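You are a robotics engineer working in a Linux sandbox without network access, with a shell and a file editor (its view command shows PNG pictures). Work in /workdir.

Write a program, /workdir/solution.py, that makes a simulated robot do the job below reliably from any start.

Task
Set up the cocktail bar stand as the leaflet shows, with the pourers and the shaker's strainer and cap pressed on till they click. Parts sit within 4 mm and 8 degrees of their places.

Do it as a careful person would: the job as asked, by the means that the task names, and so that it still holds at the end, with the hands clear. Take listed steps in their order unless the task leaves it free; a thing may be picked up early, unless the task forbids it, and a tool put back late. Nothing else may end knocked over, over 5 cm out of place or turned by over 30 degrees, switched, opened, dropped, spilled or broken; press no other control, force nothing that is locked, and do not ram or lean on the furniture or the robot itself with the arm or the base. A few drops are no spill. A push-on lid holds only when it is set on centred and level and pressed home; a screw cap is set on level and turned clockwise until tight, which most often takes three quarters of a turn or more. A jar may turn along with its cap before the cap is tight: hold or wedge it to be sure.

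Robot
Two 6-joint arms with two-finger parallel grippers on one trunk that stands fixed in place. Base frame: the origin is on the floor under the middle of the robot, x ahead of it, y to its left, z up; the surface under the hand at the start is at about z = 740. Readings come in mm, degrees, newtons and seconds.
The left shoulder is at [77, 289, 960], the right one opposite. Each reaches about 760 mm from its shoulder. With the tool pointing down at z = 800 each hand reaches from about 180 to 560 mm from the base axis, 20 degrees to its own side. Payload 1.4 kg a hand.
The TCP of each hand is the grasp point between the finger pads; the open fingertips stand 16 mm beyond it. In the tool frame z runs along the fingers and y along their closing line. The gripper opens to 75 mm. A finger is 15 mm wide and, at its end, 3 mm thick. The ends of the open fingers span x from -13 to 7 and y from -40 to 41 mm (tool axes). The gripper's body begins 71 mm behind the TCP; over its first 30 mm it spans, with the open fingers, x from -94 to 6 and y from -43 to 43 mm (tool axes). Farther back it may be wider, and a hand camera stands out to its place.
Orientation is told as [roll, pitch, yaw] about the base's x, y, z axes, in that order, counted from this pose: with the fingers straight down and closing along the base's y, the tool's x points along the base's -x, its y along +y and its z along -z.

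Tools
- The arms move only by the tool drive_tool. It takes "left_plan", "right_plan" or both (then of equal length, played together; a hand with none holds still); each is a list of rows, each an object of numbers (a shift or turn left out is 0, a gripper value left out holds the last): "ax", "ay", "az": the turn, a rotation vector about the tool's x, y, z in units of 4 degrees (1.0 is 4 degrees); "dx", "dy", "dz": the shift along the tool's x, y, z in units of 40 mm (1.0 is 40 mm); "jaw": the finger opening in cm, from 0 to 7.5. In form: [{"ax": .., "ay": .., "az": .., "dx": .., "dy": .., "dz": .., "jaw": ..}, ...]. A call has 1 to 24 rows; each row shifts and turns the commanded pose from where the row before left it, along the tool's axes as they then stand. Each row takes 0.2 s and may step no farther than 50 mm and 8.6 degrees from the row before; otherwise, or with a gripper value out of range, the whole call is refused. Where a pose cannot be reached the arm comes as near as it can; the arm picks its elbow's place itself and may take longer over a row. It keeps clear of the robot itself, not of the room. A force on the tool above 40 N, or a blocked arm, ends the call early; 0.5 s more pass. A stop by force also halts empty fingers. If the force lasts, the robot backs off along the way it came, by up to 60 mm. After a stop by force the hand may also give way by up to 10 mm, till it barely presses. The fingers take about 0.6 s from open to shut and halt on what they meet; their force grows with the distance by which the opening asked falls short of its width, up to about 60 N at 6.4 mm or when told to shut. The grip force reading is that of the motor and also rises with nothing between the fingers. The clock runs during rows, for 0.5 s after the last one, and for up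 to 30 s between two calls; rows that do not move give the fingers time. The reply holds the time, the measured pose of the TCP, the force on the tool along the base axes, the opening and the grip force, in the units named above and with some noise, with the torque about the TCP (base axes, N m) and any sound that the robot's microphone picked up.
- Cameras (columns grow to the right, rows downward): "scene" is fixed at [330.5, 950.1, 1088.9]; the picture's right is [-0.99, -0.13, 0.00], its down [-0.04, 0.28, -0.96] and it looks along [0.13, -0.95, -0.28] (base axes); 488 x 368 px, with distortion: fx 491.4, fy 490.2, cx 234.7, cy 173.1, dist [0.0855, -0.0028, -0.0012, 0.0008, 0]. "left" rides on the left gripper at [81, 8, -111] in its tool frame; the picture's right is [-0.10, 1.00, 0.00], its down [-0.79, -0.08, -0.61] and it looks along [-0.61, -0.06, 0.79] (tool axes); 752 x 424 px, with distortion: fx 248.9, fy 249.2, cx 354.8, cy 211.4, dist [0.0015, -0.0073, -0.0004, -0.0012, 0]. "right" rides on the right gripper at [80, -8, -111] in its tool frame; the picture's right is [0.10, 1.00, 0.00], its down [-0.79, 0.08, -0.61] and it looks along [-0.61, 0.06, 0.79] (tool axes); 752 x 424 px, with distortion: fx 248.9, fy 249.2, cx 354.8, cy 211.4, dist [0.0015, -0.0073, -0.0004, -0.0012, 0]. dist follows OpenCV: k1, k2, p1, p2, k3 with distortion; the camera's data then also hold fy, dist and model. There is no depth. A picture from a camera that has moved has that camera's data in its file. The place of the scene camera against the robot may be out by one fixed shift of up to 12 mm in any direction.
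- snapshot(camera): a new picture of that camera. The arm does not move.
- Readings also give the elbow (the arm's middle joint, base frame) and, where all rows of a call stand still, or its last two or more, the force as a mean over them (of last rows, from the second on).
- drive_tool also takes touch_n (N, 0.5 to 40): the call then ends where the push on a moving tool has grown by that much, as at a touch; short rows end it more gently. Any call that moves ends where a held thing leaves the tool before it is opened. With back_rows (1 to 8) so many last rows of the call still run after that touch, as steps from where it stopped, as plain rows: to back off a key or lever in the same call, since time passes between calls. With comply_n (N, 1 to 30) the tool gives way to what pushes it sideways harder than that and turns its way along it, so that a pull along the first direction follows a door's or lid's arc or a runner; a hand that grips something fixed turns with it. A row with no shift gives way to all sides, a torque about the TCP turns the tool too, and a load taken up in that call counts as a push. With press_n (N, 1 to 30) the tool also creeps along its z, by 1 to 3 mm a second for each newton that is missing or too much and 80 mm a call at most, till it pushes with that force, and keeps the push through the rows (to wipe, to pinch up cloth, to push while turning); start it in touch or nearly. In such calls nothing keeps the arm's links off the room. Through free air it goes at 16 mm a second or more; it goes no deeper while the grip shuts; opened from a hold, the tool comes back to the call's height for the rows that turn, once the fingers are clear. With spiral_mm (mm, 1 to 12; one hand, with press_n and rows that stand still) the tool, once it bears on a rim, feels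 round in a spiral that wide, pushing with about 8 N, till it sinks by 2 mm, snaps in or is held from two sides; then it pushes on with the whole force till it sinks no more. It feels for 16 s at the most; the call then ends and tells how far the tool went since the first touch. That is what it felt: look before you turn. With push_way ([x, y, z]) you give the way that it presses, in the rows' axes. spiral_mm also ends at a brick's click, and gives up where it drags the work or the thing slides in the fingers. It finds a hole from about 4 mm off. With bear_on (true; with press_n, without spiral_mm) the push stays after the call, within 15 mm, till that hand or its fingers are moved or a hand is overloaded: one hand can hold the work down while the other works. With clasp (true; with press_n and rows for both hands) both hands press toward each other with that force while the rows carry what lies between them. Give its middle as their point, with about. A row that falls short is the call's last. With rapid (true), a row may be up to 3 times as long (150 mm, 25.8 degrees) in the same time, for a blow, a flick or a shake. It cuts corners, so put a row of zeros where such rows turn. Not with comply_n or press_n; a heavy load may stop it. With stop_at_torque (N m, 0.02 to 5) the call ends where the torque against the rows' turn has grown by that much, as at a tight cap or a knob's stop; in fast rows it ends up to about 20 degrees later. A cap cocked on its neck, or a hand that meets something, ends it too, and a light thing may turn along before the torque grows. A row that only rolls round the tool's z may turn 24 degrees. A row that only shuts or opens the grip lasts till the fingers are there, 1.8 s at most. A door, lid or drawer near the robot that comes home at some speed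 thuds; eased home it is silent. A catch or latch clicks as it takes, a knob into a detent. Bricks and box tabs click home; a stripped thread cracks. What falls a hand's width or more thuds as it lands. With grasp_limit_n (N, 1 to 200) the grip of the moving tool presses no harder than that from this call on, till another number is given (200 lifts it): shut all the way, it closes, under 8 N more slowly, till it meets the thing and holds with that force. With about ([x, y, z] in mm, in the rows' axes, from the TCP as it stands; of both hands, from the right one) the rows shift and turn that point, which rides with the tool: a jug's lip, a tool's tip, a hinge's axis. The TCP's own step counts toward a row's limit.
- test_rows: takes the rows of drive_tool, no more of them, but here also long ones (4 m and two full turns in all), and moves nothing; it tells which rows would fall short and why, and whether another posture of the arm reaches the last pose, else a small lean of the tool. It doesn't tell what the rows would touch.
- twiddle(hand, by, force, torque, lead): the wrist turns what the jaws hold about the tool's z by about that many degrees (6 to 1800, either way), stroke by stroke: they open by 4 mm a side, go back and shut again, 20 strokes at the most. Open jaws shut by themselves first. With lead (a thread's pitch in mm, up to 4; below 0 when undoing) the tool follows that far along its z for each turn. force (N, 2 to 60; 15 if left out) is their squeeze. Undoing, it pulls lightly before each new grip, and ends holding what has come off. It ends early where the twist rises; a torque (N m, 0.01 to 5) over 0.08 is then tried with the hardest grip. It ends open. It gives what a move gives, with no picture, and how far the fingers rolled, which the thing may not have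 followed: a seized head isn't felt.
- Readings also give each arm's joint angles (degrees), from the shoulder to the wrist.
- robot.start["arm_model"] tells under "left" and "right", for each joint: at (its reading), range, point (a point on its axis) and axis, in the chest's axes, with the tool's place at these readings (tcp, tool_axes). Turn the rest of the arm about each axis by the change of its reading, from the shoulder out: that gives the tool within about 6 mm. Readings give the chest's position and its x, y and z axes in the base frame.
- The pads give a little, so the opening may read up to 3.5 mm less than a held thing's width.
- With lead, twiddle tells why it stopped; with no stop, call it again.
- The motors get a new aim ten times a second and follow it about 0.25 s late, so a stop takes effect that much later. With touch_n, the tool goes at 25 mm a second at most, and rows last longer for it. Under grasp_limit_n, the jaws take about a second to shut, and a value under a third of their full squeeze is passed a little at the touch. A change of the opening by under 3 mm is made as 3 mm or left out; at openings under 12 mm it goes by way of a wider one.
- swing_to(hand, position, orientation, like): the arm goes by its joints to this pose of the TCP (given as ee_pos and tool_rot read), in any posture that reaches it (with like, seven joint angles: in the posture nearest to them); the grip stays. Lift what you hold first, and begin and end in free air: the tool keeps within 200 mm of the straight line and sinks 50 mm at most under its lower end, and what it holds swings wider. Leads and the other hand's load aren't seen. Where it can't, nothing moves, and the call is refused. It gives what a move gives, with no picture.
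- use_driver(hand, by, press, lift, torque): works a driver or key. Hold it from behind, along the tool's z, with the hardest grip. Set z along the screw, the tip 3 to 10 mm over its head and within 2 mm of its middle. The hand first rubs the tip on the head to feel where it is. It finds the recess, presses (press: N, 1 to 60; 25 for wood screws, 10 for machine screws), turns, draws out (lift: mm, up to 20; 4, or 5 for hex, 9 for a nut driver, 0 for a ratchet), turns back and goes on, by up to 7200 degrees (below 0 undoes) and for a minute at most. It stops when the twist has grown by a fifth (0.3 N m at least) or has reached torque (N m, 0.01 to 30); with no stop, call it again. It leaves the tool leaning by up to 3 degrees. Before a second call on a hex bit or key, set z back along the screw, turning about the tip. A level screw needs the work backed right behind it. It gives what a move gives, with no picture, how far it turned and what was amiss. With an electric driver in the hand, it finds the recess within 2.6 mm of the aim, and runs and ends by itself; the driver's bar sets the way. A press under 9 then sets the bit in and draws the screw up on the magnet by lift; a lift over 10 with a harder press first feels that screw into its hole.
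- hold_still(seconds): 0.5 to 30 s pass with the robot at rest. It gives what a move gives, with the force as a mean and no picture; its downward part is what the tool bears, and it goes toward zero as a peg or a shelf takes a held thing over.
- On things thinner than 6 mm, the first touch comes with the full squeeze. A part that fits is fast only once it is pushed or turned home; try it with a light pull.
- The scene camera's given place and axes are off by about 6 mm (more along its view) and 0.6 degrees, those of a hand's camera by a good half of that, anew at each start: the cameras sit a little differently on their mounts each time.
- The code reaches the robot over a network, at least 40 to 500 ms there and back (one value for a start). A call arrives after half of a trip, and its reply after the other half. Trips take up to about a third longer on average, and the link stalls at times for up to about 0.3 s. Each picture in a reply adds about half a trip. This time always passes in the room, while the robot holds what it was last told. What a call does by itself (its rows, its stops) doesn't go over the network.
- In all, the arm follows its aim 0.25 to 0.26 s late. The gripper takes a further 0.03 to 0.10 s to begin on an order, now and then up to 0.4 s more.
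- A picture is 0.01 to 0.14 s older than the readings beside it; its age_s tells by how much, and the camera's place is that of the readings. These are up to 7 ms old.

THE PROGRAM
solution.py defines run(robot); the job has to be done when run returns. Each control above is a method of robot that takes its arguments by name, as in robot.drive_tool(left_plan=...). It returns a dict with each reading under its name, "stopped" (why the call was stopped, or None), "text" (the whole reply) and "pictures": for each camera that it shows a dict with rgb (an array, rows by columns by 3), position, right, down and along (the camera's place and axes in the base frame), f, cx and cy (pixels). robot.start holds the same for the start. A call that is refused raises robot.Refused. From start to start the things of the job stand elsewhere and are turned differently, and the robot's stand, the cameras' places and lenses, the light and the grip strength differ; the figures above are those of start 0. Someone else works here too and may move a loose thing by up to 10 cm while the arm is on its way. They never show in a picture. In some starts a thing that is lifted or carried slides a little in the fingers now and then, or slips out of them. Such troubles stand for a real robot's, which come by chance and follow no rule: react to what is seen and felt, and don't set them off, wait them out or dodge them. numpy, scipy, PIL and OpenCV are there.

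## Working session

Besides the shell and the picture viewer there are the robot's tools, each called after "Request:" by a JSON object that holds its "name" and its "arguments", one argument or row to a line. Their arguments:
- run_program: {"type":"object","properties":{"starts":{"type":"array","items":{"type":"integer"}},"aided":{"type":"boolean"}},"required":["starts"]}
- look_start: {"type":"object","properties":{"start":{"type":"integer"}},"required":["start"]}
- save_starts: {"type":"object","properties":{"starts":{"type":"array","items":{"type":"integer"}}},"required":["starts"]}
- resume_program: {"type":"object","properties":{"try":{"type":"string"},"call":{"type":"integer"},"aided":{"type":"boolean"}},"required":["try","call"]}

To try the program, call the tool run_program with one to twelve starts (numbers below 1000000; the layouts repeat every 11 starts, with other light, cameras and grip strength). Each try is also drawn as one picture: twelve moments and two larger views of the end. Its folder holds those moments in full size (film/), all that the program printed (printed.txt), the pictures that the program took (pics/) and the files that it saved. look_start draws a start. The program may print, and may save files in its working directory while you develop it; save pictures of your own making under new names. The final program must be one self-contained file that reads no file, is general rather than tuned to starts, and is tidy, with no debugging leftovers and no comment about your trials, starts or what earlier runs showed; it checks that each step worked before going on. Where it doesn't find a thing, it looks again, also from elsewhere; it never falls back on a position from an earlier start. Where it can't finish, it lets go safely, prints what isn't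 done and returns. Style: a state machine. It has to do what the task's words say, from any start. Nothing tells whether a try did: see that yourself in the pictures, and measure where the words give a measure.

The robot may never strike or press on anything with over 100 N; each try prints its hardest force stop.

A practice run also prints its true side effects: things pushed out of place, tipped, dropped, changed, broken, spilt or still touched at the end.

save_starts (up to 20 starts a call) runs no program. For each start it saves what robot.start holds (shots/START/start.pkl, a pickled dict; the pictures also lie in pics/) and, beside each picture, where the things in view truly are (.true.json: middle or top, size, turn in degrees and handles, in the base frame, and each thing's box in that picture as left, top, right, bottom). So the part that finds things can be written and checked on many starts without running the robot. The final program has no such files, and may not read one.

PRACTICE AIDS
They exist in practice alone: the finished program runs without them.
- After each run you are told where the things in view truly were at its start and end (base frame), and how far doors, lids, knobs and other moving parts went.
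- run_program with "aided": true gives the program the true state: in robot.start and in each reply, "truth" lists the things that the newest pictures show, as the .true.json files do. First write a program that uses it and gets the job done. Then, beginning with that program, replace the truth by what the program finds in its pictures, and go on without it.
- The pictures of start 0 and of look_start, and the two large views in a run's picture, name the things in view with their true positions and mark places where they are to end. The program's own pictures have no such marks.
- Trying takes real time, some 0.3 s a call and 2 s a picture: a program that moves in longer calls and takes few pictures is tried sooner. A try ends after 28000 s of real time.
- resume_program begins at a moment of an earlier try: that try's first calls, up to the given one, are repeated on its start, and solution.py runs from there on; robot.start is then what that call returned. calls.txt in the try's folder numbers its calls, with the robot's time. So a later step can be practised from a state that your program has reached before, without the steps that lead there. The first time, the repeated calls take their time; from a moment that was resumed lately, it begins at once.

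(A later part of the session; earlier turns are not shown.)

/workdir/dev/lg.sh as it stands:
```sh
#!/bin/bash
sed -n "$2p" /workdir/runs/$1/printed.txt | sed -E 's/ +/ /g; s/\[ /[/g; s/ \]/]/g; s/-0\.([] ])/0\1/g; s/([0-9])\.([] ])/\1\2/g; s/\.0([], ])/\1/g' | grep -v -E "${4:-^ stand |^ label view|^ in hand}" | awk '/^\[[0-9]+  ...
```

View /workdir/runs/038_start5/film/11_89s.png

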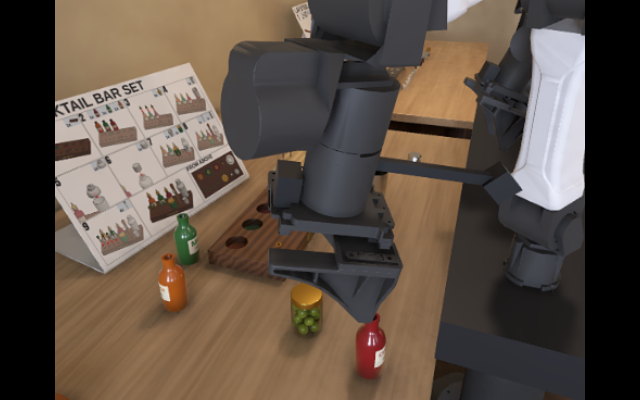

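```bash
cd /workdir/dev; grep -n "stirrer cost\|muddler cost\|review\|pick 1 cost" ../runs/038_start7/printed.txt | cut -c1-150 | head -40; n=$(grep -n "stirrer cost" ../runs/038_start7/printed.txt | head -1 | cut -d: -f1); ./lg.sh 038_start7 $n,1075 260 "^ label view|^ in hand|^ follow stand False" | head -90
```

```text
650:stirrer cost 3.7 right axis [-0.6 -0.  -0.8] at [ 634.8 -264.4  818.2]
967:stirrer cost 2.4 right axis [-0.5 -0.  -0.9] at [296.5  88.5 814.5]
982:stirrer cost 2.4 left axis [-0.9 -0.  -0.5] at [304.4 123.6 746.2]
1039:muddler cost 5.1 right axis [-0.6 -0.  -0.8] at [ 630.7 -330.3  815. ]
1079:pick 1 cost 5.1 right axis [-0.7 -0.  -0.7] at [ 574.7 -346.3  789.2]
1338:[2069 4330s] review
1340:  review red 2.64 [-0.7 -0.4  0.1] T[1, -1, 0] z[756.0, 851.0] tilt0 yaw-90.0
1341:  review muddler 2.75 [ 0.6 -0.1  0.6] T[1, -1, 0] z[748.0, 890.0] tilt0 yaw-106.0
1342:  review orange 2.17 [-1.1 -0.4  0.1] T[2, -1, 0] z[756.0, 851.0] tilt0 yaw-88.0
1343:  review jar 3.37 [-1.3  0.5  1.8] T[0, 0, 0] z[758.0, 826.0] tilt0 yaw-36.0
1344:  review pick 2 1.72 [-1.2 -1.5  0.7] T[-2, -3, 0] z[745.0, 837.0] tilt5 yaw-51.0
1345:  review green 2.67 [-0.5 -0.5 -0.1] T[1, -1, 0] z[756.0, 851.0] tilt0 yaw-92.0
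1346:  review pick 1 2.54 [1.4 1.8 0.2] T[3, 1, 0] z[746.0, 837.0] tilt3 yaw-59.0
1347:  review pick 4 1.48 [-3.7 -3.   0.3] T[-1, -1, 0] z[745.0, 837.0] tilt3 yaw-109.0
1348:  review green pourer 1.88 [-0.3 -0.3 -0.4] T[1, -1, -1] z[838.0, 883.0] tilt0 yaw119.0
1349:  review orange pourer 1.65 [ 1.5  0.9 -0.8] T[2, -1, -1] z[838.0, 883.0] tilt0 yaw-147.0
1350:  review pick 3 1.78 [ 2.7  0.1 -0.2] T[2, -1, 0] z[746.0, 837.0] tilt2 yaw-76.0
1351:  review jigger 1.48 [ 0.3 -1.   1.5] T[1, 0, 0] z[760.0, 810.0] tilt0 yaw-138.0
1352:  review tin 1.29 [0.4 0.  0.4] T[1, -1, 0] z[758.0, 858.0] tilt0 yaw166.0
1353:  review cap 1.26 [-0.2  0.1 -0. ] 
1354:  review strainer 1.0 [ 1.5  0.3 -0.2] T[1, -1, 0] z[849.0, 894.0] tilt0 yaw157.0
1355:  review red pourer 1.71 [-0.6 -0.2 -0.2] T[1, -1, -1] z[838.0, 883.0] tilt0 yaw8.0
1356:  review stirrer 0.57 [ 1.4  7.5 -3.7] T[-12, 10, -42] z[763.0, 791.0] tilt87 yaw-130.0
stirrer cost 3.7 right axis [-0.6 0 -0.8] at [634.8 -264.4 818.2] |
789 approach: sight [0.7 4.2 -0.1] [-0.7 -0.1 0] 0.19 T[2, 0, 0] z[743, 893] tilt3 yaw-95.0 |
792 grasp: at grip [0.9 0.1 -2.6] [0.7 -0.2 0.3] | closed 15.6 16.0 |
798 lift:
800 carry: put cost 0.8 [459.8 -27.3 745] [0 0 1] |
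802 sight_tip: tip score 0.5 | tip 3 [0 0.8 0] T[2, 1, 1] z[846, 995] tilt1 yaw-85 mine [0.7 0 57.3] |
809 peck: stand [0.1 -0.7 -1.5] 0.33 | rim [0 0 0] 0.0 | stand [0.3 -0.3 -1.1] 0.32 | rim [0 0 0] 0.0 | stand [0.7 -1.1 -1.2] 0.32 | rim [0 0 0] 0.0 | peck 0.4 [-2.7 1.4 1.1] |
817 withdraw:
819 sight_tip: tip score 0.4 | tip 3 [1.2 0.7 -1] T[3, 1, 2] z[848, 997] tilt1 yaw-85 mine [0.9 0.3 57.3] |
826 peck: stand [-0.9 -0.6 -2.5] 0.31 | rim [0 0 0] 0.0 | stand [-0.2 0.2 -1.1] 0.31 | rim [0 0 0] 0.0 | stand [0.5 -0.8 -1.5] 0.33 | rim [0 0 0] 0.0 | peck 0.5 [-2.3 0.8 1] |
841 withdraw:
843 sight_tip: tip score 0.46 | tip 3 [0.3 0 -0.3] T[1, 0, 2] z[849, 999] tilt1 yaw-87 mine [0.2 0.2 57.3] |
850 peck: stand [-0.1 -0.2 -1.3] 0.32 | rim [0 0 0] 0.0 | stand [0.7 -0.9 -1] 0.32 | rim [0 0 0] 0.0 | stand [0.4 -1 -1.4] 0.31 | rim [0 0 0] 0.0 | peck 0.4 [-5.4 3 -0.1] |
861 withdraw:
863 sight_tip: tip score 0.46 | tip 3 [0.3 0.2 -0.3] T[-1, 0, 1] z[848, 998] tilt3 yaw-88 mine [0.2 0.2 57.3] |
870 peck: stand [-0.1 -0.2 -1.3] 0.32 | rim [0 0 0] 0.0 | stand [0.2 0 -1.3] 0.33 | rim [0 0 0] 0.0 | stand [0.2 -0.6 -1.2] 0.33 | rim [0 0 0] 0.0 | peck 0.9 [-3.6 1.1 0.1] |
879 withdraw:
881 sight_tip: tip score 0.49 | tip 3 [0 0 0] T[-2, -1, 1] z[848, 998] tilt4 yaw-88 mine [0.3 0 57.3] |
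888 peck: stand [-0.1 -1 -1.9] 0.33 | rim [0 0 0] 0.0 | stand [0 -0.1 -1.2] 0.32 | rim [0 0 0] 0.0 | stand [0.3 -0.3 -1.7] 0.32 | rim [0 0 0] 0.0 | peck 0.3 [-6.6 -0.3 1] |
901 withdraw:
903 sight_tip: tip score 0.49 | tip 3 [0 0.6 0] T[-3, -1, 2] z[848, 998] tilt6 yaw-88 mine [0 -0.3 57.3] |
910 peck: stand [0 -0.2 -1.5] 0.31 | rim [0 0 0] 0.0 | stand [0.1 0.1 -1.1] 0.32 | rim [0 0 0] 0.0 | stand [-0.7 0.5 -2.2] 0.32 | rim [0 0 0] 0.0 | stand [-0.3 0.2 -1.6] 0.34 | rim [0 0 0] 0.0 | peck 0.7 [-4.7 0.2 -0.1] |
934 withdraw:
936 sight_tip: tip score 0.49 | tip 3 [0 -0.2 0] T[-6, -1, 2] z[848, 999] tilt8 yaw-89 mine [0.1 0.4 57.3] |
943 peck: stand [-0.3 -0.2 -1.4] 0.32 | rim [0 0 0] 0.0 | stand [-0.1 0 -1.1] 0.32 | rim [0 0 0] 0.0 | peck 0.9 [-8.2 1 -0.8] |
952 withdraw:
954 sight_tip: tip score 0.49 | tip 3 [0.9 0.5 -0.8] T[-8, -2, 2] z[849, 999] tilt10 yaw-89 mine [0.4 -0.2 57.3] |
961 peck: stand [-0.1 -0.7 -1.7] 0.33 | rim [0 0 0] 0.0 | stand [0 0.5 -1.3] 0.33 | rim [0 0 0] 0.0 | stand [-0.2 0.2 -1.4] 0.33 | rim [0 0 0] 0.0 | peck 0.7 [-6.9 0.9 -0.6] |
976 withdraw:
978 sight_tip: tip score 0.49 | tip 3 [0.3 0 -0.3] T[-9, -2, 0] z[848, 998] tilt10 yaw-90 mine [0.1 -0.1 57.3] |
985 peck: stand [0 -0.8 -2.3] 0.31 | rim [0 0 0] 0.0 | stand [0.6 -0.5 -1.3] 0.3 | rim [0 0 0] 0.0 | peck 0.3 [-5.7 3.1 0.5] |
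992 withdraw:
994 sight_tip: tip score 0.48 | tip 3 [0 -0.2 0] T[-11, -2, 2] z[848, 998] tilt12 yaw-90 mine [-0.2 0.1 57.3] |
1001 peck: stand [-0.3 0 -1.7] 0.34 | rim [0 0 0] 0.0 | stand [-0.5 0.6 -1.5] 0.31 | rim [0 0 0] 0.0 | stand [-1 0.4 -2.3] 0.33 | rim [0 0 0] 0.0 | peck 0.9 [-2 2.3 0.5] |
1016 withdraw:
1018 sight_tip: tip score 0.46 | tip 3 [0 0 0] T[-12, -4, 1] z[848, 998] tilt13 yaw-90 mine [-0.2 0 57.3] |
1025 peck: stand [-0.9 0.7 -1.9] 0.32 | rim [0 0 0] 0.0 | stand [-0.5 0.4 -1.4] 0.33 | rim [0 0 0] 0.0 | stand [-0.5 0.4 -2.7] 0.32 | rim [0 0 0] 0.0 | peck 0.5 [-6.2 -0.4 0.1] |
1041 withdraw:
1043 sight_tip: tip score 0.44 | tip 3 [0.3 0.6 -0.3] T[-12, -3, 1] z[847, 997] tilt12 yaw-90 mine [0.4 -0.3 57.3] |
1050 peck: stand [-0.8 0.6 -2.1] 0.34 | rim [0 0 0] 0.0 | stand [-0.4 0.6 -1.2] 0.32 | rim [0 0 0] 0.0 | stand [-0.1 -0.1 -1.3] 0.33 | rim [0 0 0] 0.0 | peck 0.9 [-3 1.7 -0.1] |
1061 withdraw:TROUBLE stirrer: the part does not go in |
1063 try_again:
1066 carry: put cost 1 [459.8 -27.3 745] [0 0 1] |
1067 sight_tip: tip score 0.51 | tip 3 [0.6 0.4 -0.6] T[-9, -6, 0] z[848, 998] tilt10 yaw-71 mine [0.1 -0.1 57.3] |
1074 peck: stand [-1.2 0.6 -2.9] 0.32 | rim [0 0 0] 0.0 | stand [-0.2 0.8 -1.1] 0.31 | rim [0 0 0] 0.0 | stand [-0.8 1.1 -1.5] 0.31 | rim [0 0 0] 0.0 | stand [-0.3 1 -1.5] 0.31 | rim [0 0 0] 0.0 | peck 0.3 [-8.3 1.8 1.5] |
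1104 withdraw:
1106 sight_tip: tip score 0.51 | tip 3 [-0.6 0 0.5] T[-10, -8, 1] z[848, 998] tilt12 yaw-70 mine [-0.2 -0.1 57.3] |
1113 peck: stand [-1.6 1.6 -1.8] 0.34 | rim [0 0 0] 0.0 | stand [0.1 0.5 -1.2] 0.33 | rim [0 0 0] 0.0 | stand [-1 1.1 -2.4] 0.32 | rim [0 0 0] 0.0 | stand [-0.2 0.9 -2] 0.33 | rim [0 0 0] 0.0 | peck 0.8 [-4 -1.5 -0.9] |
1141 withdraw:
1143 sight_tip: tip score 0.51 | tip 3 [0.6 -0.2 -0.5] T[-11, -8, 0] z[848, 997] tilt13 yaw-70 mine [0.1 -0.2 57.3] |
1150 peck: stand [-1 1.2 -1.7] 0.33 | rim [0 0 0] 0.0 | stand [-0.1 0.7 -1.1] 0.31 | rim [0 0 0] 0.0 | peck 1 [-9.8 0 1.4] |
1161 withdraw:
1163 sight_tip: tip score 0.51 | tip 3 [-0.3 0 0.3] T[-6, -4, 0] z[844, 995] tilt7 yaw-71 mine [-0.2 -0.2 57.3] |
1170 peck: stand [-0.8 1.8 -1.7] 0.34 | rim [0 0 0] 0.0 | stand [0.2 0.3 -1.3] 0.31 | rim [0 0 0] 0.0 | stand [0 0.4 -2.3] 0.31 | rim [0 0 0] 0.0 | peck 0.8 [-3.5 -1.2 2.9] |
1186 withdraw:
1188 sight_tip: tip score 0.5 | tip 3 [-1.2 0.1 1.1] T[-7, -5, 2] z[850, 1000] tilt8 yaw-71 mine [-1 -0.4 57.3] |
1195 peck: stand [-0.1 0.8 -1.7] 0.32 | rim [0 0 0] 0.0 | stand [0 0.3 -1.3] 0.31 | rim [0 0 0] 0.0 | stand [0.6 1 -0.8] 0.32 | rim [0 0 0] 0.0 | peck 0.5 [-7.5 2.1 -0.9] |
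1205 withdraw:
1207 sight_tip: tip score 0.51 | tip 3 [0.6 -0.2 -0.5] T[-8, -7, 1] z[850, 1000] tilt10 yaw-71 mine [-0.2 0 57.3] |
1214 peck: stand [0 0.7 -1.4] 0.31 | rim [0 0 0] 0.0 | stand [0.1 0.2 -1.1] 0.32 | rim [0 0 0] 0.0 | peck 0.7 [-4.9 0.8 -0.3] |
1226 withdraw:
1228 sight_tip: tip score 0.51 | tip 3 [0.3 -0.8 -0.2] T[-8, -6, 0] z[847, 998] tilt10 yaw-71 mine [-0.4 0.2 57.3] |
1235 peck: stand [-0.2 0.9 -1.5] 0.32 | rim [0 0 0] 0.0 | stand [0 0.6 -1.1] 0.32 | rim [0 0 0] 0.0 | stand [-0.2 0.2 -2.5] 0.31 | rim [0 0 0] 0.0 | stand [-0.3 0.3 -1.9] 0.31 | rim [0 0 0] 0.0 | peck 2.4 [0.2 -0.8 0.9] |
1261 withdraw:
1263 sight_tip: tip score 0.5 | tip 3 [-0.3 0 0.3] T[-10, -6, 1] z[849, 999] tilt11 yaw-70 mine [-0.3 -0.4 57.3] |
1270 peck: stand [-0.6 0.4 -1.9] 0.34 | rim [0 0 0] 0.0 | stand [0.3 0.7 -0.8] 0.31 | rim [0 0 0] 0.0 | stand [0.3 0.4 -1.1] 0.32 | rim [0 0 0] 0.0 | peck 0.9 [-1.4 1.7 -0.8] |
1282 withdraw:
1284 sight_tip: tip score 0.5 | tip 3 [0.9 0.5 -0.8] T[-9, -6, 0] z[850, 1000] tilt12 yaw-71 mine [0.4 -0.3 57.3] |
1291 peck: stand [-0.6 0.9 -1.9] 0.33 | rim [0 0 0] 0.0 | stand [1.4 -0.6 -1] 0.3 | rim [0 0 0] 0.0 | stand [0.7 -1.1 -1.7] 0.32 | rim [0 0 0] 0.0 | stand [1.2 0.3 -1.2] 0.32 | rim [0 0 0] 0.0 | peck 1 [-3.9 -1.1 0.4] |
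1314 withdraw:
1316 sight_tip: tip score 0.51 | tip 3 [0 0.2 0] T[-11, -7, -1] z[845, 996] tilt12 yaw-71 mine [0.1 0 57.3] |
1323 peck: stand [-0.3 0.1 -1.7] 0.33 | rim [0 0 0] 0.0 | stand [0.4 -0.9 -1.6] 0.32 | rim [0 0 0] 0.0 | peck 0.6 [-8.5 -0.6 0] |
1333 withdraw:
1335 sight_tip: tip score 0.5 | tip 3 [0 0.2 0] T[-13, -9, 0] z[849, 999] tilt14 yaw-70 mine [-0.5 -0.6 57.3] |
1342 peck: stand [0 0.7 -1.7] 0.34 | rim [0 0 0] 0.0 | stand [1 -0.7 -1] 0.31 | rim [0 0 0] 0.0 | stand [1.2 -1.5 -2.1] 0.32 | rim [0 0 0] 0.0 | stand [0.8 0.1 -1.6] 0.31 | rim [0 0 0] 0.0 | peck 0.7 [-2.8 -1.8 -1] |
1372 withdraw:
1374 sight_tip: tip score 0.49 | tip 3 [0.9 -0.1 -0.8] T[-13, -9, -1] z[848, 997] tilt15 yaw-70 mine [0 0.1 57.3] |
1381 peck: stand [0.6 -0.8 -1.6] 0.32 | rim [0 0 0] 0.0 | stand [0.5 0.7 -1.1] 0.31 | rim [0 0 0] 0.0 | stand [0.7 -0.9 -1.7] 0.3 | rim [0 0 0] 0.0 | peck 0.7 [-5.4 0.6 0.6] |
1395 withdraw:TROUBLE stirrer: the part does not go in |
1397 try_again:
1400 put_away: put cost 30.6 [294.5 90.6 740] [0 0 1] |
1401 set_down: set down [0 -2.2 -1.4] [0 0 1] |
1410 inspect: sight [2.1 -0.1 0] [-0.1 -0.4 0] 0.14 T[10, 33, -69] z[733, 759] tilt88 yaw-17.0 |
1411 plan:stirrer cost 2.4 right axis [-0.5 0 -0.9] at [296.5 88.5 814.5] |
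1411 approach: sight none 158 [14.6 -2.5] |TROUBLE stirrer: the part is not where it was |
1416 make_sure: make sure 0 [-4 3.2 0] T[14, 29, -69] z[733, 759] tilt88 yaw-17.0 |TROUBLE stirrer: the part is lost |
1422 search: candidate stirrer [307.3 123.3 745.4] [0.3 1 0] 2.02 T[-1, -2, 1] z[733, 759] tilt88 yaw-17.0 | confirmed 0.68 [304.4 123.6 746.2] [0.3 1 0.1] T[2, -3, 0] z[733, 759] tilt88 yaw-17.0 |
1441 plan:stirrer cost 2.4 left axis [-0.9 0 -0.5] at [304.4 123.6 746.2] |
1441 approach: sight [-3.9 -2.8 -0.5] [0.3 -0.1 0.8] 0.31 T[5, 0, 0] z[733, 759] tilt88 yaw-17.0 |
1443 grasp: at grip [-0.3 0.4 0.9] [0.5 1.1 -0.3] | closed 15.4 16.0 |
```

```bash
cd /workdir/dev; cat src/k_job.py; cat src/e_find.py
```

```text
# ---------------------------------------------------------------- the job

def side_grips(shape, height, leans, best=15, **options):
    return [side_grip(shape, height, lean, min(((lean - best) / 22) ** 2, 4), **options) for lean in leans]


def press_grips(shape, height, width):
    """The fingertips closed to `width` just over a shoulder of the part, so that they bear on it."""
    return [Grip(grip.held, width, grip.penalty) for grip in side_grips(shape, height, (0, 8, 16, 24, 32, 40), 8, pad=(2., 0., 16.))]


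LOW_PAD = (-1., 0., 10.)
LEANS = (-20, -10, 0, 10, 20, 30, 40, 47)
GRIP_HEIGHTS = {BOTTLE: 42, JAR: 42, TIN: 84, JIGGER: 46, STRAINER: 40, CAP: 14, MUDDLER: 129, STIRRER: 141, PICK: 80}
GRIPS = {BOTTLE: side_grips(BOTTLE, 42, LEANS),
         JAR: side_grips(JAR, 42, LEANS),
         TIN: side_grips(TIN, 84, (*LEANS, 53)),
         JIGGER: side_grips(JIGGER, 46, LEANS),
         STRAINER: side_grips(STRAINER, 40, LEANS, pad=LOW_PAD),
         CAP: side_grips(CAP, 14, LEANS, pad=LOW_PAD),
         MUDDLER: side_grips(MUDDLER, 129, LEANS),
         STIRRER: side_grips(STIRRER, 141, LEANS[2:]),
         PICK: side_grips(PICK, 80, LEANS[2:], spare=7),
         POURER: side_grips(POURER, 19, (62, 70, 78), best=66, pad=(-3., 0., 10.), spare=8)
         + side_grips(POURER, 17.2, (90, 105, 120, 135), best=100, pad=LOW_PAD, spare=8)
         + side_grips(POURER, 17.2, (-90, -75, -60, -45), best=-80, pad=LOW_PAD, spare=8)
         + [end_grip(POURER, sign, 8) for sign in (1, -1)]}
FALLEN_GRIPS = {shape: side_grips(shape, height, (54, 61, 68, 90, 115, -90, -65), best=54, pad=LOW_PAD)
                for shape, height in GRIP_HEIGHTS.items()}
# For a part that stays in its seat, to press it home or to turn it.
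SEATED_GRIPS = {**GRIPS, POURER: press_grips(POURER, 32.5, 5), STRAINER: press_grips(STRAINER, 34, 28), CAP: press_grips(CAP, 27, 0)}


def nearest_pose(grip, body, axes):
    """Of the poses that hold `body` by this grip, the one that is turned least from `axes`."""
    spin = body.axes.T @ axes @ grip.held.axes
    return grip.poses(body, turn(np.arctan2(spin[1, 0] - spin[0, 1], spin[0, 0] + spin[1, 1]) * UP))


class Entry:
    """How a foot gets past a rim: it is set down tilted and `short` of the middle, drawn on to `drag`, and righted.

    It is drawn with `pull` newtons and pushed down with `push`. Later tries aim off by multiples of `stride`.
    The part is in once it has sunk by the share `enough` of the socket's depth.
    """

    def __init__(self, tilt, short, drag, pull, push, stride, enough=.5):
        self.tilt, self.short, self.drag, self.pull, self.push, self.stride = np.radians(tilt), short, drag, pull, push, stride
        self.enough = enough

    def path(self, held, axes, mouth, way):
        """The tool's poses from the touch on the rim onward, and the foot's force in each."""
        rows = np.cumsum([0, 5, 3 + int(self.tilt / .05), 2])
        keys = [(-self.short, 0, self.tilt, 0, .3), (self.drag, -1, self.tilt, 1, .3), (self.drag, -4, 0, .6, 1), (0, -6, 0, 0, 1)]
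        ahead, height, tilt, pull, push = (np.interp(np.arange(rows[-1] + 1), rows, key)[:, None] for key in np.array(keys).T)
        axes = turn(tilt * np.cross(UP, way)) @ axes
        return mouth + ahead * way + height * UP - axes @ held.foot, axes, pull * self.pull * way - push * self.push * UP


WELL, COVER = Entry(8, 3, 6, 1.2, 4, 3), Entry(8, -3, -6, -.6, 3, 3)
CORK, PIN = Entry(20, 3, 3.5, .4, 2.5, 3.5, .36), Entry(0, 0, 0, 0, 1, 1.5)


class Step:
    """One part to seat: in a hole of the stand, or on the part of an earlier step. `depth` is how far it sinks."""

    def __init__(self, name, kind, entry, depth, base=None):
        self.name, self.kind, self.entry, self.depth, self.base = name, KINDS[kind], entry, depth, base


STEPS = {step.name: step for step in (
    *(Step(colour, colour, WELL, 14) for colour in ('orange', 'green', 'red')),
    *(Step(f'{colour} pourer', 'pourer', CORK, 11.5, colour) for colour in ('orange', 'green', 'red')),
    Step('tin', 'tin', WELL, 12), Step('strainer', 'strainer', COVER, 9, 'tin'), Step('cap', 'cap', COVER, 11.5, 'strainer'),
    Step('jigger', 'jigger', WELL, 10), Step('jar', 'jar', WELL, 12),
    Step('stirrer', 'stirrer', PIN, 27), Step('muddler', 'muddler', WELL, 22),
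    *(Step(hole, 'pick', PIN, 26) for hole in PICK_HOLES))}


def seat_of(world, step):
    if step.base:
        rim = (world.seated(step.base) or seat_of(world, STEPS[step.base])).body
    elif step.entry is PIN:
        inner = STAND_HOLES[step.name][2]
        outer = inner + COLLAR_WIDTH
        rim = Body(Shape([(0, outer), (COLLAR_HEIGHT, outer)], [(COLLAR_HEIGHT, outer), (COLLAR_HEIGHT, inner)]),
                   world.stand.hole(step.name))
    else:
        rim = None
    mouth = rim.at(rim.shape.length) if rim else world.stand.hole(step.name)
    return Spot(Body(step.kind.shape, mouth - step.depth * UP, UP, -world.stand.axes[:, 0]), step.depth, rim)


def present_spot(part):
    spot = Spot(part.body)
    if not part.body.lies and part.body.foot[2] > TABLE + 2:
        spot.rise = 34
    return spot


def table_spots(world, part, upright, lying):
    """Places on the bare table, near the arms and away from its edges, where a part can be put down."""
    kind, solids = part.kind, world.solids(part)
    x, y, _ = world.stand.origin
    cells = world.free_cells(((x - 205, x + 20), (y - 440, y + 441)), 20) * [1, 1, 0]
    room = np.min([solid.distance(cells + (TABLE + 15) * UP) for solid in solids], axis=0) - kind.shape.radius
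    reach = np.array([norm((cells - arm_base(side))[:, :2]) for side in SIGN])
    poses = [kind.resting(False, TABLE)] * upright + [kind.resting(True, TABLE, yaw) for yaw in np.arange(12 * lying) * np.pi / 6]
    bodies = []
    for off in (np.abs(reach[0] - 330), np.abs(reach[1] - 330), reach.max(0) - 330):
        worth = np.minimum(room, 90) - .4 * off - 1000 * (room < 30)
        for _ in range(2):
            cell = cells[worth.argmax()]
            worth -= 100 * (norm(cells - cell) < 90)
            bodies += [pose.moved(shift=cell) for pose in poses]
    return [Spot(body) for body in bodies if min(solid.distance(body.balls()[:, :3]).min() for solid in solids) > 15]


def routes(world, step, part, staged):
    """The direct way of a part to its seat, or the ways that may put it down in between for a new grip."""
    shape, solids, lying = part.kind.shape, world.obstacles(part), part.body.lies
    grips, spots = GRIPS[shape] + (FALLEN_GRIPS.get(shape, []) if lying else []), [seat_of(world, step)]
    if staged:
        spots += table_spots(world, part, shape.stands, lying)
        if shape is POURER:
            grips += [grip for arm in world.arms for grip in fingertip_grips(arm, part.body, solids)]
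        if shape is PICK:
            spots += [seat_of(world, STEPS[hole]) for hole in PICK_HOLES if hole != step.name and not world.seated(hole)]
    return Route(world.arms, grips, spots, solids)


def walled_in(world, part):
    """Whether the parts that go on the stand before this one will make it much harder to pick up."""
    earlier = itertools.takewhile(lambda step: step.kind is not part.kind, STEPS.values())
    now = world.obstacles(part)
    later, grips = now + [seat_of(world, step).body for step in earlier], GRIPS[part.kind.shape]
    if world.stand.distance(part.body.middle) > 170:
        return False
    if part.kind.shape is POURER:
        grips = grips + [grip for arm in world.arms for solids in (now, later) for grip in fingertip_grips(arm, part.body, solids)]
    first, then = (min(stance_costs(arm, grip, present_spot(part), solids).min() for arm in world.arms for grip in grips)
                   for solids in (now, later))
    say('  walled', part.kind.name, part.body.middle, round(first, 1), round(then, 1))  #dbg
    return then > first + 3


# ---------------------------------------------------------------- finding the parts

CELL = 3


def view_weight(view, points):
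    return view.shows(points) * np.minimum(300 / norm(points - view.eye), 1.3) ** 2


def floor_grid(area):
    """Points over ((x0, x1), (y0, y1)); x grows with the column and y with the row."""
    return np.mgrid[area[0][0]:area[0][1]:CELL, area[1][0]:area[1][1]:CELL, 0:1][..., 0].T.astype(np.float32)


def overhead(views, grid, wanted):
    """Maps of the grid, averaged over the views. `wanted` holds (level, colour); without colour it is the edges."""
    totals, weights = dict.fromkeys(wanted, 0.), {level: .3 for level, _ in wanted}
    for view in views:
        for level in weights:
            points = grid + np.float32(level * UP)
            pixels, weight = view.project(points), np.float32(view_weight(view, points))[..., None]
            weights[level] = weights[level] + weight
            for colour in {colour for at, colour in wanted if at == level}:
                image = sample(view.likeness(colour), pixels) if colour else edge_field(sample(view.contrast(), pixels))
                totals[level, colour] = totals[level, colour] + weight * image
        view.cache.clear()
    return {key: total / weights[key[0]] for key, total in totals.items()}


def match_outline(field, points, ways):
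    """How well level edges, given about their origin, fit an overhead edge map at each cell."""
    reach = int(np.abs(points[:, :2]).max() / CELL) + 2
    kernel = np.zeros((2 * reach + 1, 2 * reach + 1, 2), np.float32)
    column, row = (points[:, :2] / CELL).round().astype(int).T + reach
    np.add.at(kernel, (row, column), -doubled(ways) / len(points))
    return sum(cv2.filter2D(cv2.GaussianBlur(field[..., k], (0, 0), .6), -1, kernel[..., k]) for k in (0, 1))


def best_cell(grid, score_at, settings):
    """The x, y and setting with the highest score."""
    scores = np.array([score_at(setting) for setting in settings])
    k, row, column = np.unravel_index(scores.argmax(), scores.shape)
    return *grid[row, column, :2], settings[k]


def place_board(board, grid, edges, weight, yaws):
    """The x, y and yaw with which a board, given at the origin, best fits an overhead edge map."""
    points, ways = board.edges(UP)
    return best_cell(grid, lambda yaw: weight * match_outline(edges, points @ turn(-yaw * UP), ways @ turn(-yaw * UP)), yaws)


def find_rack(views, stand):
    rack = Board(RACK_SIZE, RACK_HOLES)
    grid, level = floor_grid(((250, 800), (-700, 700))), TABLE + rack.thickness
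    maps = overhead(views, grid, [(level, None), (level, 'pine')])
    pine = cv2.blur(maps[level, 'pine'], (25, 25)) * (stand.distance(grid + level * UP) > 35)
    return rack.put(*place_board(rack, grid, maps[level, None], pine ** .5, np.radians(np.arange(-60, 61, 1.5))))


def find_leaflet(views, stand):
    """The leaflet leans back behind the stand; its foot is where the table ends and paper begins."""
    grid = floor_grid(((stand.origin[0] + 50, 1000), (-700, 700)))
    paper = overhead(views, grid, [(TABLE, 'paper')])[TABLE, 'paper']
    patch = floor_grid(((-240, 241), (-240, 241)))

    def score_at(yaw):
        back, left = np.moveaxis(patch @ turn(yaw * UP), -1, 0)[:2]
        inside = (back > 0) & (np.abs(left) < LEAFLET_SIZE[1] / 2)
        return cv2.filter2D(paper, -1, np.float32((2. * inside - 1) * (np.abs(back) < 20) * (np.abs(left) < 235)))

    x, y, yaw = best_cell(grid, score_at, np.radians(np.arange(-30, 31, 2)))
    leaflet = Board(LEAFLET_SIZE, {})
    leaflet.axes = turn(yaw * UP) @ turn([0, LEAFLET_LEAN - np.pi / 2, 0])
    leaflet.origin = [x, y, TABLE] + leaflet.axes[:, 0] * leaflet.half[0]
    return leaflet


def find_bystanders(views, stand):
    """The low round things near the table's two ends, each as a drum that covers it."""
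    drums = []
    for side in (-1, 1):
        grid = floor_grid(((300, 800), sorted(stand.origin[1] + side * np.array([380, 680]))))
        edges = overhead(views, grid, [(TABLE + 18, None)])[TABLE + 18, None]
        out = heading(np.linspace(0, 2 * np.pi, 160, endpoint=False))
        x, y, radius = best_cell(grid, lambda radius: match_outline(edges, radius * out, np.cross(UP, out)), np.arange(44, 66, 2))
        drums.append(Body(Shape([(0, radius + 3), (30, radius + 3)]), [x, y, TABLE]))
    return drums


class Posture:
    """A way in which a kind of part may rest: on the table or in the rack, or else on top of `board`."""

    def __init__(self, kind, lying, board=None, likelihood=1.):
        self.kind, self.board, self.floor = kind, board, board.origin[2] if board else TABLE if lying else kind.floor
        self.likelihood = 1. if lying == kind.lies and not board else likelihood
        self.bodies = [kind.resting(lying, self.floor, yaw) for yaw in np.radians(np.arange(0, 360 if lying else 1, 15))]
        self.levels = [round(z / 2) * 2 for z in self.bodies[0].at(kind.heights)[:, 2]]
        self.rim = 0 if lying else kind.rim
        self.lowest_seen = TABLE + RACK_SIZE[2] - 4 if self.floor == RACK_FLOOR else self.floor - 5


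def likely_spots(views, postures, area, solids):
    """For each posture the places where the views agree on the part's colour and on its rim."""
    grid, spots = floor_grid(area), {}
    wanted = [(level, posture.kind.colour) for posture in postures for level in posture.levels]
    maps = overhead(views, grid, wanted + [(posture.levels[-1], None) for posture in postures if posture.rim])
    for posture in postures:
        kind = posture.kind
        colour = np.mean([maps[level, kind.colour] for level in posture.levels], axis=0)
        score = cv2.GaussianBlur(colour, (0, 0), .3 + kind.shape.radius / 10)
        if posture.rim:
            out = heading(np.linspace(0, 2 * np.pi, 90, endpoint=False))
            score = (.3 + score) * match_outline(maps[posture.levels[-1], None], posture.rim * out, np.cross(UP, out))
        else:
            score = score - .8 * cv2.GaussianBlur(colour, (0, 0), 3 + kind.shape.radius / 2)
        for solid in solids:
            score *= solid.distance(grid + (posture.lowest_seen + 17) * UP) > 5
        if posture.board:
            score *= posture.board.under(grid)
        peaks = (score == cv2.dilate(score, np.ones((9, 9)))) & (score > .02)
        spots[posture] = grid[peaks][np.argsort(-score[peaks])[:5 + 2 * kind.count]]
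    return spots


def find_parts(views, postures, area, solids):
    """Candidates (score, kind, body), best first, from colour and outline in several views. A sure one scores 1."""
    trials = [(posture, body.moved(shift=spot)) for posture, spots in likely_spots(views, postures, area, solids).items()
              for spot in spots for body in posture.bodies]
    if not trials:
        return []
    shifts = np.mgrid[-8:8.1:2, -8:8.1:2, 0:1].reshape(3, -1).T
    closeness = np.array([view_weight(view, np.array([body.at(posture.kind.heights[-1]) for posture, body in trials]))
                          for view in views])
    closeness *= closeness >= np.sort(closeness, axis=0)[-min(6, len(views))]
    totals, weights = np.zeros((len(trials), len(shifts))), np.full(len(trials), .4)
    for view, close in zip(views, closeness):
        for k in np.flatnonzero(close):
            posture, body = trials[k]
            kind, (points, ways) = posture.kind, body.edges(view.eye)
            seen = view.shows(points) & (points[:, 2] > posture.lowest_seen)
            if seen.sum() > 10:
                weight = close[k] * seen.mean()
                pixels = view.project(points[seen]) + (view.project(body.middle + shifts) - view.project(body.middle))[:, None]
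                outline = dot(sample(view.edge_field(1.5), pixels), doubled(view.normals(points[seen], ways[seen]))).mean(1)
                colour = sample(view.likeness(kind.colour), view.project(body.at(kind.heights) + shifts[:, None])).mean((1, 2))
                totals[k] += weight * outline.clip(0) * (.3 + colour) / kind.sure
                weights[k] += weight
        view.cache.clear()
    return sorted(((score.max() * posture.likelihood, posture.kind, body.moved(shift=shifts[score.argmax()]))
                   for score, (posture, body) in zip(totals / weights[:, None], trials)), key=lambda found: -found[0])


def find_label(views, bottle, solids, trust=0.):
    """The bottle, facing the way in which its side is paler than the glass above and below. `trust` is that in its old front."""
    angles = np.radians(np.arange(360))
    out = heading(angles) @ bottle.axes.T
    label, glass = (bottle.at(heights)[:, None] + bottle.shape.radius * out for heights in (LABEL_HEIGHTS, GLASS_HEIGHTS))
    votes, weights, points = 0., .05, label[::6]
    for view in views:
        weight = view_weight(view, points) * (dot(out, unit(view.eye - points)) - .2).clip(0) ** 2
        weight[weight > 0] *= ~hidden_by(solids, view.eye, points[weight > 0], 3)
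        inside, outside = (np.log(sample(view.rgb, view.project(rows))[..., 2] / view.wood[2] + .05) for rows in (label, glass))
        votes += weight.min(0) * np.tanh(4 * (np.percentile(inside, 65, axis=0) - np.median(outside, axis=0) - .55))
        weights += weight.min(0)
    cover = np.tanh((LABEL_REACH - np.abs(wrap(angles[:, None] - angles))) / .05)
    score = cover @ (votes / weights) + .02 * np.cos(angles[:, None] - angles) @ (1 / (1 + weights)) + trust * np.cos(angles)
    return Body(bottle.shape, bottle.foot, bottle.axis, out[score.argmax()])


def fit_body(view, body, spread, pivot, hidden, blurs=(3, 2, 1.2)):
    """Fit a part's outline in one view. Gives the body, what the view tells of its pose, and the share found."""
    def edges(rotation, shift):
        points, ways = body.moved(rotation, shift, pivot).edges(view.eye)
        good = view.shows(points)
        good[good] = ~hidden(points[good])
        return points[good], ways[good]

    twist, information, found = fit_edges(view, edges, pivot, spread, blurs)
    return body.twisted(twist, pivot), information, found


def spread_along(axes, turns, shifts):
    """A covariance of turn and shift, from their sizes along the columns of `axes`."""
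    both = np.kron(np.eye(2), axes)
    return both @ np.diag(np.r_[turns, shifts] ** 2) @ both.T


def resting_spread(body, loose=1.):
    """How far a resting part may be from where it is thought to be."""
    turns = [.02 * loose, .02 * loose, .15] if body.lies else [.004, .004, .001] if body.shape.stands else [.03, .03, .001]
    return spread_along(np.eye(3), np.multiply(turns, loose), [4 * loose, 4 * loose, .7 * loose ** (1 + body.lies)])


def in_sight(view, points, solids):
    return view.shows(points) & ~hidden_by(solids, view.eye, points)


def sight(view, kind, body, solids, spread):
    """A resting part in a close view: its body, the doubt that is left, and how well it shows (0 if it doesn't)."""
    pivot = body.at(kind.heights[-1])
    seen, information, _ = fit_body(view, body, spread, pivot, lambda points: hidden_by(solids, view.eye, points), (4, 3, 2, 1.2))
    points, ways = seen.edges(view.eye)
    good, shift = in_sight(view, points, solids), (seen.at(kind.heights[-1]) - pivot)[:2]
    if good.sum() < 8 or shift @ np.linalg.solve(spread[3:5, 3:5], shift) > 3.5 ** 2:
        say('    sight none', good.sum(), shift)  #dbg
        return body, spread, 0.
    outline = dot(sample(view.edge_field(1.2), view.project(points[good])), doubled(view.normals(points[good], ways[good])))
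    score = outline.sum() / max(good.sum(), len(good) / 3) * np.clip(view.colour_fill(seen, kind.colour, .4) / .4, 0, 1)
    say('    sight', seen.middle - body.middle, ang(seen.axes @ body.axes.T), round(score, 2), truth(kind, seen))  #dbg
    keep(view, 'sight_' + kind.name, body=seen, was=body, solids=solids)  #dbg
    return seen, np.linalg.inv(np.linalg.inv(spread) + information), score * (score > .09)


def confirm(views, kind, body, solids):
    """Fit a part in each view, within what the ones before allow. Gives how well they show it (0 unless two do) and its body."""
    def fit(order, loose):
        now, spread, scores = body, resting_spread(body, loose), []
        for view in order:
            seen, left, score = sight(view, kind, now, solids, spread)
            if score:
                now, spread = seen, left + np.diag([.004] * 3 + [2., 2., 1.5]) ** 2
                scores.append(score)
        return sum(scores) * (len(scores) > 1), now

    return max((fit(views[k:] + views[:k], loose) for k in range(max(len(views), 1)) for loose in (1, 2)), key=lambda fit: fit[0])
```

```bash
cd /workdir/dev; ./lg.sh 038_start7 984,1040 330 "^ label view|^ in hand|^ follow stand False|^ stand|^ rim" | head -30; grep -h "review " ../runs/038_*/printed.txt | awk '{k=$2; if($3=="pourer"||$2=="pick"){k=($2=="pick")?"pick":"pourer"; $3=""} ; $1="";$2=""; print k, $0}' | sed -E 's/ z\[.*//; s/ +/ /g' | sort | awk '{a[$1]=a[$1] " |" substr($0,length($1)+1)} END{for(k in a) print k, substr(a[k],1,420)}'
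```

```text
 sight [-3.9 -2.8 -0.5] [0.3 -0.1 0.8] 0.31 T[5, 0, 0] z[733, 759] tilt88 yaw-17.0 |
1443 grasp: at grip [-0.3 0.4 0.9] [0.5 1.1 -0.3] | closed 15.4 16.0 |
1454 lift:
1456 carry: put cost 1.1 [459.8 -27.3 745] [0 0 1] |
1459 sight_tip: tip score 0.07 | tip 3 [-16.7 -2.1 24] T[-12, 7, 0] z[838, 987] tilt0 yaw-145 mine [-8.7 8.8 55.9] |
1466 peck: peck 0.9 [-4.1 -0.2 -3.2] |
1476 withdraw:
1478 sight_tip: tip score 0.44 | tip 3 [-8.9 0.6 9.5] T[-19, 12, 0] z[843, 993] tilt14 yaw-143 mine [-4.6 3.9 57] |
1485 peck: peck 1.3 [0.2 1.7 -7] |
1512 lower: foot [19 -15.4 -11.5] [1.2, -0.2, 3.9] |
1514 withdraw:
1516 sight_tip: tip score 0.5 | tip 3 [1.9 -0.5 -1.9] T[-25, 20, 6] z[856, 995] tilt30 yaw-139 mine [0.4 0.1 57.3] |
1523 peck: peck 0.5 [4.9 0 -8.9] |
1535 lower: foot [-0.4 2.5 -31.2] [-0.2, -0.7, 1.2] |
1540 inspect: sight [1.7 3.6 -0.3] [0.6 -1 0] 0.22 T[-12, 7, -42] z[763, 791] tilt87 yaw-130.0 |
1541 plan:muddler cost 5.1 right axis [-0.6 0 -0.8] at [630.7 -330.3 815] |
1541 approach:
orange  | 2.07 [-1.3 0.1 1.7] T[0, -5, 0] | 2.17 [-1.1 -0.4 0.1] T[2, -1, 0] | 2.24 [-0.9 0.1 -0.4] T[0, -5, 0] | 2.24 [-2. 1.2 1.8] T[2, -1, 0] | 2.24 [1.4 0.2 0.1] T[-6, 1, 0] | 2.32 [-0.4 -0.4 0.2] T[1, 0, 0] | 2.37 [-1.3 -0.9 0.6] T[-6, 1, 0] | 2.54 [-0.8 -0.5 0.5] T[1, -1, 0] | 2.78 [-1.9 1. 1.3] T[0, -5, 0]
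jar  | 2.87 [-1.5 0.1 1.5] T[-2, -4, 0] | 2.93 [-1.9 -0.1 1.6] T[-5, 0, 0] | 2.98 [-0.1 0. 0.8] T[-2, -4, 0] | 3.19 [-1. 1.3 1. ] T[-2, -4, 0] | 3.24 [-0.7 -0.2 1. ] T[1, 0, 0] | 3.26 [-0.5 0.2 0.8] T[-5, 0, 0] | 3.37 [-1.3 0.5 1.8] T[0, 0, 0] | 3.47 [-0.4 -0.1 0.2] T[2, 0, 0] | 3.59 [-1.4 -0.2 1.2] T[1, 0, 0]
jigger  | 0.91 [ 0.6 -0.6 0.2] T[-4, 1, 0] | 1.05 [-0.1 0.3 -0.1] T[-1, -3, 0] | 1.17 [ 1.5 -1.3 -1.9] T[1, 0, 0] | 1.27 [-1.1 -0.2 0.5] T[-4, 1, 0] | 1.31 [ 1.8 -1.2 -0.6] T[-1, -3, 0] | 1.32 [-0.2 0.8 0.4] T[-1, -3, 0] | 1.38 [ 0.5 -0.8 2.2] T[3, 0, 0] | 1.48 [ 0.3 -1. 1.5] T[1, 0, 0] | 1.7 [ 0.7 -2.4 -2.1] T[1, 0, 0]
tin  | 0.77 [ 1.8 -0.6 -1.7] T[3, 1, 0] | 0.83 [-1.4 24.4 -2.2] T[-3, 2, 0] | 0.86 [-2.2 -2.3 -0.6] T[1, 0, 0] | 0.91 [ 3. 23.7 5.9] T[-1, -4, 0] | 0.96 [-3.5 -2.5 2. ] T[2, 0, 0] | 0.99 [-4.7 -4.8 1.4] T[-1, -5, 0] | 1.06 [ 2. -0.4 -0.6] T[-1, -4, 0] | 1.15 [ 1.4 -0.3 -0.2] T[-4, 2, 0] | 1.29 [0.4 0. 0.4] T[1, -1, 0]
cap  | 0.88 [-2.4 0.6 -0.9] | 1.01 [-1.9 1.4 -0.4] | 1.07 [-0.9 0.1 -0.8] | 1.08 [-0.4 -0.6 -0.9] | 1.21 [-2.3 -0.5 -0. ] | 1.26 [-0.2 0.1 -0. ] | 1.27 [-2.5 -0.8 -0.2] | 1.28 [-1. 2.3 -0.6] | 1.29 [-0.7 0.2 -0.5]
strainer  | 0.71 [0.2 0.2 0.1] T[-4, 2, 0] | 0.75 [-0.3 -1.2 -0.4] T[1, 0, 0] | 0.95 [ 0.8 -1.1 -1. ] T[2, 0, 0] | 0.98 [ 1.9 -0.4 -0.1] T[-3, 2, 0] | 1.0 [ 1.5 0.3 -0.2] T[1, -1, 0] | 1.0 [0.9 0.2 0.4] T[-1, -4, 0] | 1.11 [ 0.7 1. -0.5] T[3, 1, 0] | 1.15 [2.9 0.1 0.5] T[-1, -5, 0] | 1.16 [ 0.3 -0. -0.5] T[-1, -4, 0]
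red  | 2.35 [-1. -0.7 1.1] T[-5, 2, 0] | 2.52 [-0.7 -0.5 0.2] T[-1, -5, 0] | 2.64 [-0.7 -0.4 0.1] T[1, -1, 0] | 2.71 [-0.1 -1. 0.1] T[3, -1, 0] | 2.71 [-0.8 -0.4 -0.1] T[-1, -5, 0] | 2.81 [-1.2 -0.8 0.2] T[-1, -5, 0] | 2.84 [-0.5 -0.5 -0.7] T[1, -1, 0] | 2.85 [-0.3 -1.1 -0.3] T[-5, 2, 0] | 2.94 [ 0.5 -0.8 -0.5] T[1, 0, 0]
stirrer  | 0.57 [ 1.4 7.5 -3.7] T[-12, 10, -42] | 1.17 [ 4.5 1.8 -1.2] T[5, 4, 0] | 1.19 [-0.2 -0. -0. ] T[2, -3, 0] | 1.3 [ 3.9 -1.1 -1.3] T[2, -3, 0] | 1.3 [4.4 3. 0.6] T[5, 4, 0] | 1.34 [ 7.2 3. -2.8] T[-1, 4, 0] | 1.37 [3.1 1.8 0.8] T[2, -3, 0] | 1.39 [-2. 0.1 -4.8] T[1, -1, 0] | 1.5 [ 5.5 3.5 -0.4] T[-1, 4, 0]
pick  | 1.28 [-1.7 1.3 0. ] T[0, 1, 0] | 1.44 [-0.9 -1.3 -1. ] T[0, -2, 0] | 1.48 [-3.7 -3. 0.3] T[-1, -1, 0] | 1.51 [-4.1 0.4 0.2] T[-8, 2, 0] | 1.63 [ 2. 2.8 -0. ] T[-5, 2, 0] | 1.71 [-1.7 3.4 1.1] T[-8, 2, 0] | 1.72 [-1.2 -1.5 0.7] T[-2, -3, 0] | 1.78 [ 2.7 0.1 -0.2] T[2, -1, 0] | 1.78 [-0.7 0.9 0.1] T[0, -2, 0] | 1.8 [0.1 1.2 0.8] T[3, 1, 0] | 1.82 [-2.4 3.1 -0.4] T[0, 1, 0] | 1.83 [ 3. 2.5 -0.4] T[1, -3, 0] | 1.85 [0
muddler  | 2.62 [-0.8 0.8 0.8] T[-1, -5, 0] | 2.68 [ 0.2 -0.4 1. ] T[-1, -5, 0] | 2.71 [ 0.6 -0.3 -0.4] T[3, 0, 0] | 2.75 [ 0.6 -0.1 0.6] T[1, -1, 0] | 2.85 [-1.7 1.2 0.8] T[-4, 2, 0] | 2.93 [-1.6 0.6 3.2] T[-1, -5, 0] | 2.96 [-0.4 0.5 1.2] T[-4, 2, 0] | 3.03 [-1.1 1.6 0.5] T[2, 0, 0] | 3.08 [-0.6 1.5 1.7] T[1, 0, 0]
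pourer  | 1.65 [ 1.5 0.9 -0.8] T[2, -1, -1] | 1.65 [-0.3 -0.4 0.2] T[-1, -5, -1] | 1.71 [-0.6 -0.2 -0.2] T[1, -1, -1] | 1.73 [ 0.1 -0.6 -0.2] T[3, 0, -1] | 1.77 [ 0.8 1.1 -0.4] T[-6, 1, -1] | 1.78 [ 0.1 -0.3 -0.3] T[-5, 2, -1] | 1.85 [ 1.1 0.8 -0.7] T[1, 0, -1] | 1.86 [ 0.6 0.5 -1.1] T[0, -5, -1] | 1.86 [ 0.9 0.2 -0.9] T[2, -1, -1] | 1.87 [ 0.3 0.5 -0.4] T[0, -5, -1] | 1.88 [-0.3 -0.3 -0.4] T[1, -1, -1] | 1.91 [ 0. 0.4 -0.4
green  | 2.59 [-0.6 0.2 -0.1] T[-7, 2, 0] | 2.6 [-0.2 -0.4 0.1] T[3, 0, 0] | 2.67 [-0.5 -0.5 -0.1] T[1, -1, 0] | 2.97 [ 0.7 -1.3 0.6] T[1, -1, 0] | 2.98 [-0.9 -0.3 -0.4] T[-7, 2, 0] | 3.0 [-0.7 0.8 -0.1] T[-1, -5, 0] | 3.12 [ 0.3 0.2 -0.5] T[-1, -5, 0] | 3.32 [-0.4 0.5 -0.5] T[-1, -5, 0] | 3.37 [-1.2 -0.3 0.2] T[1, -1, 0]
```

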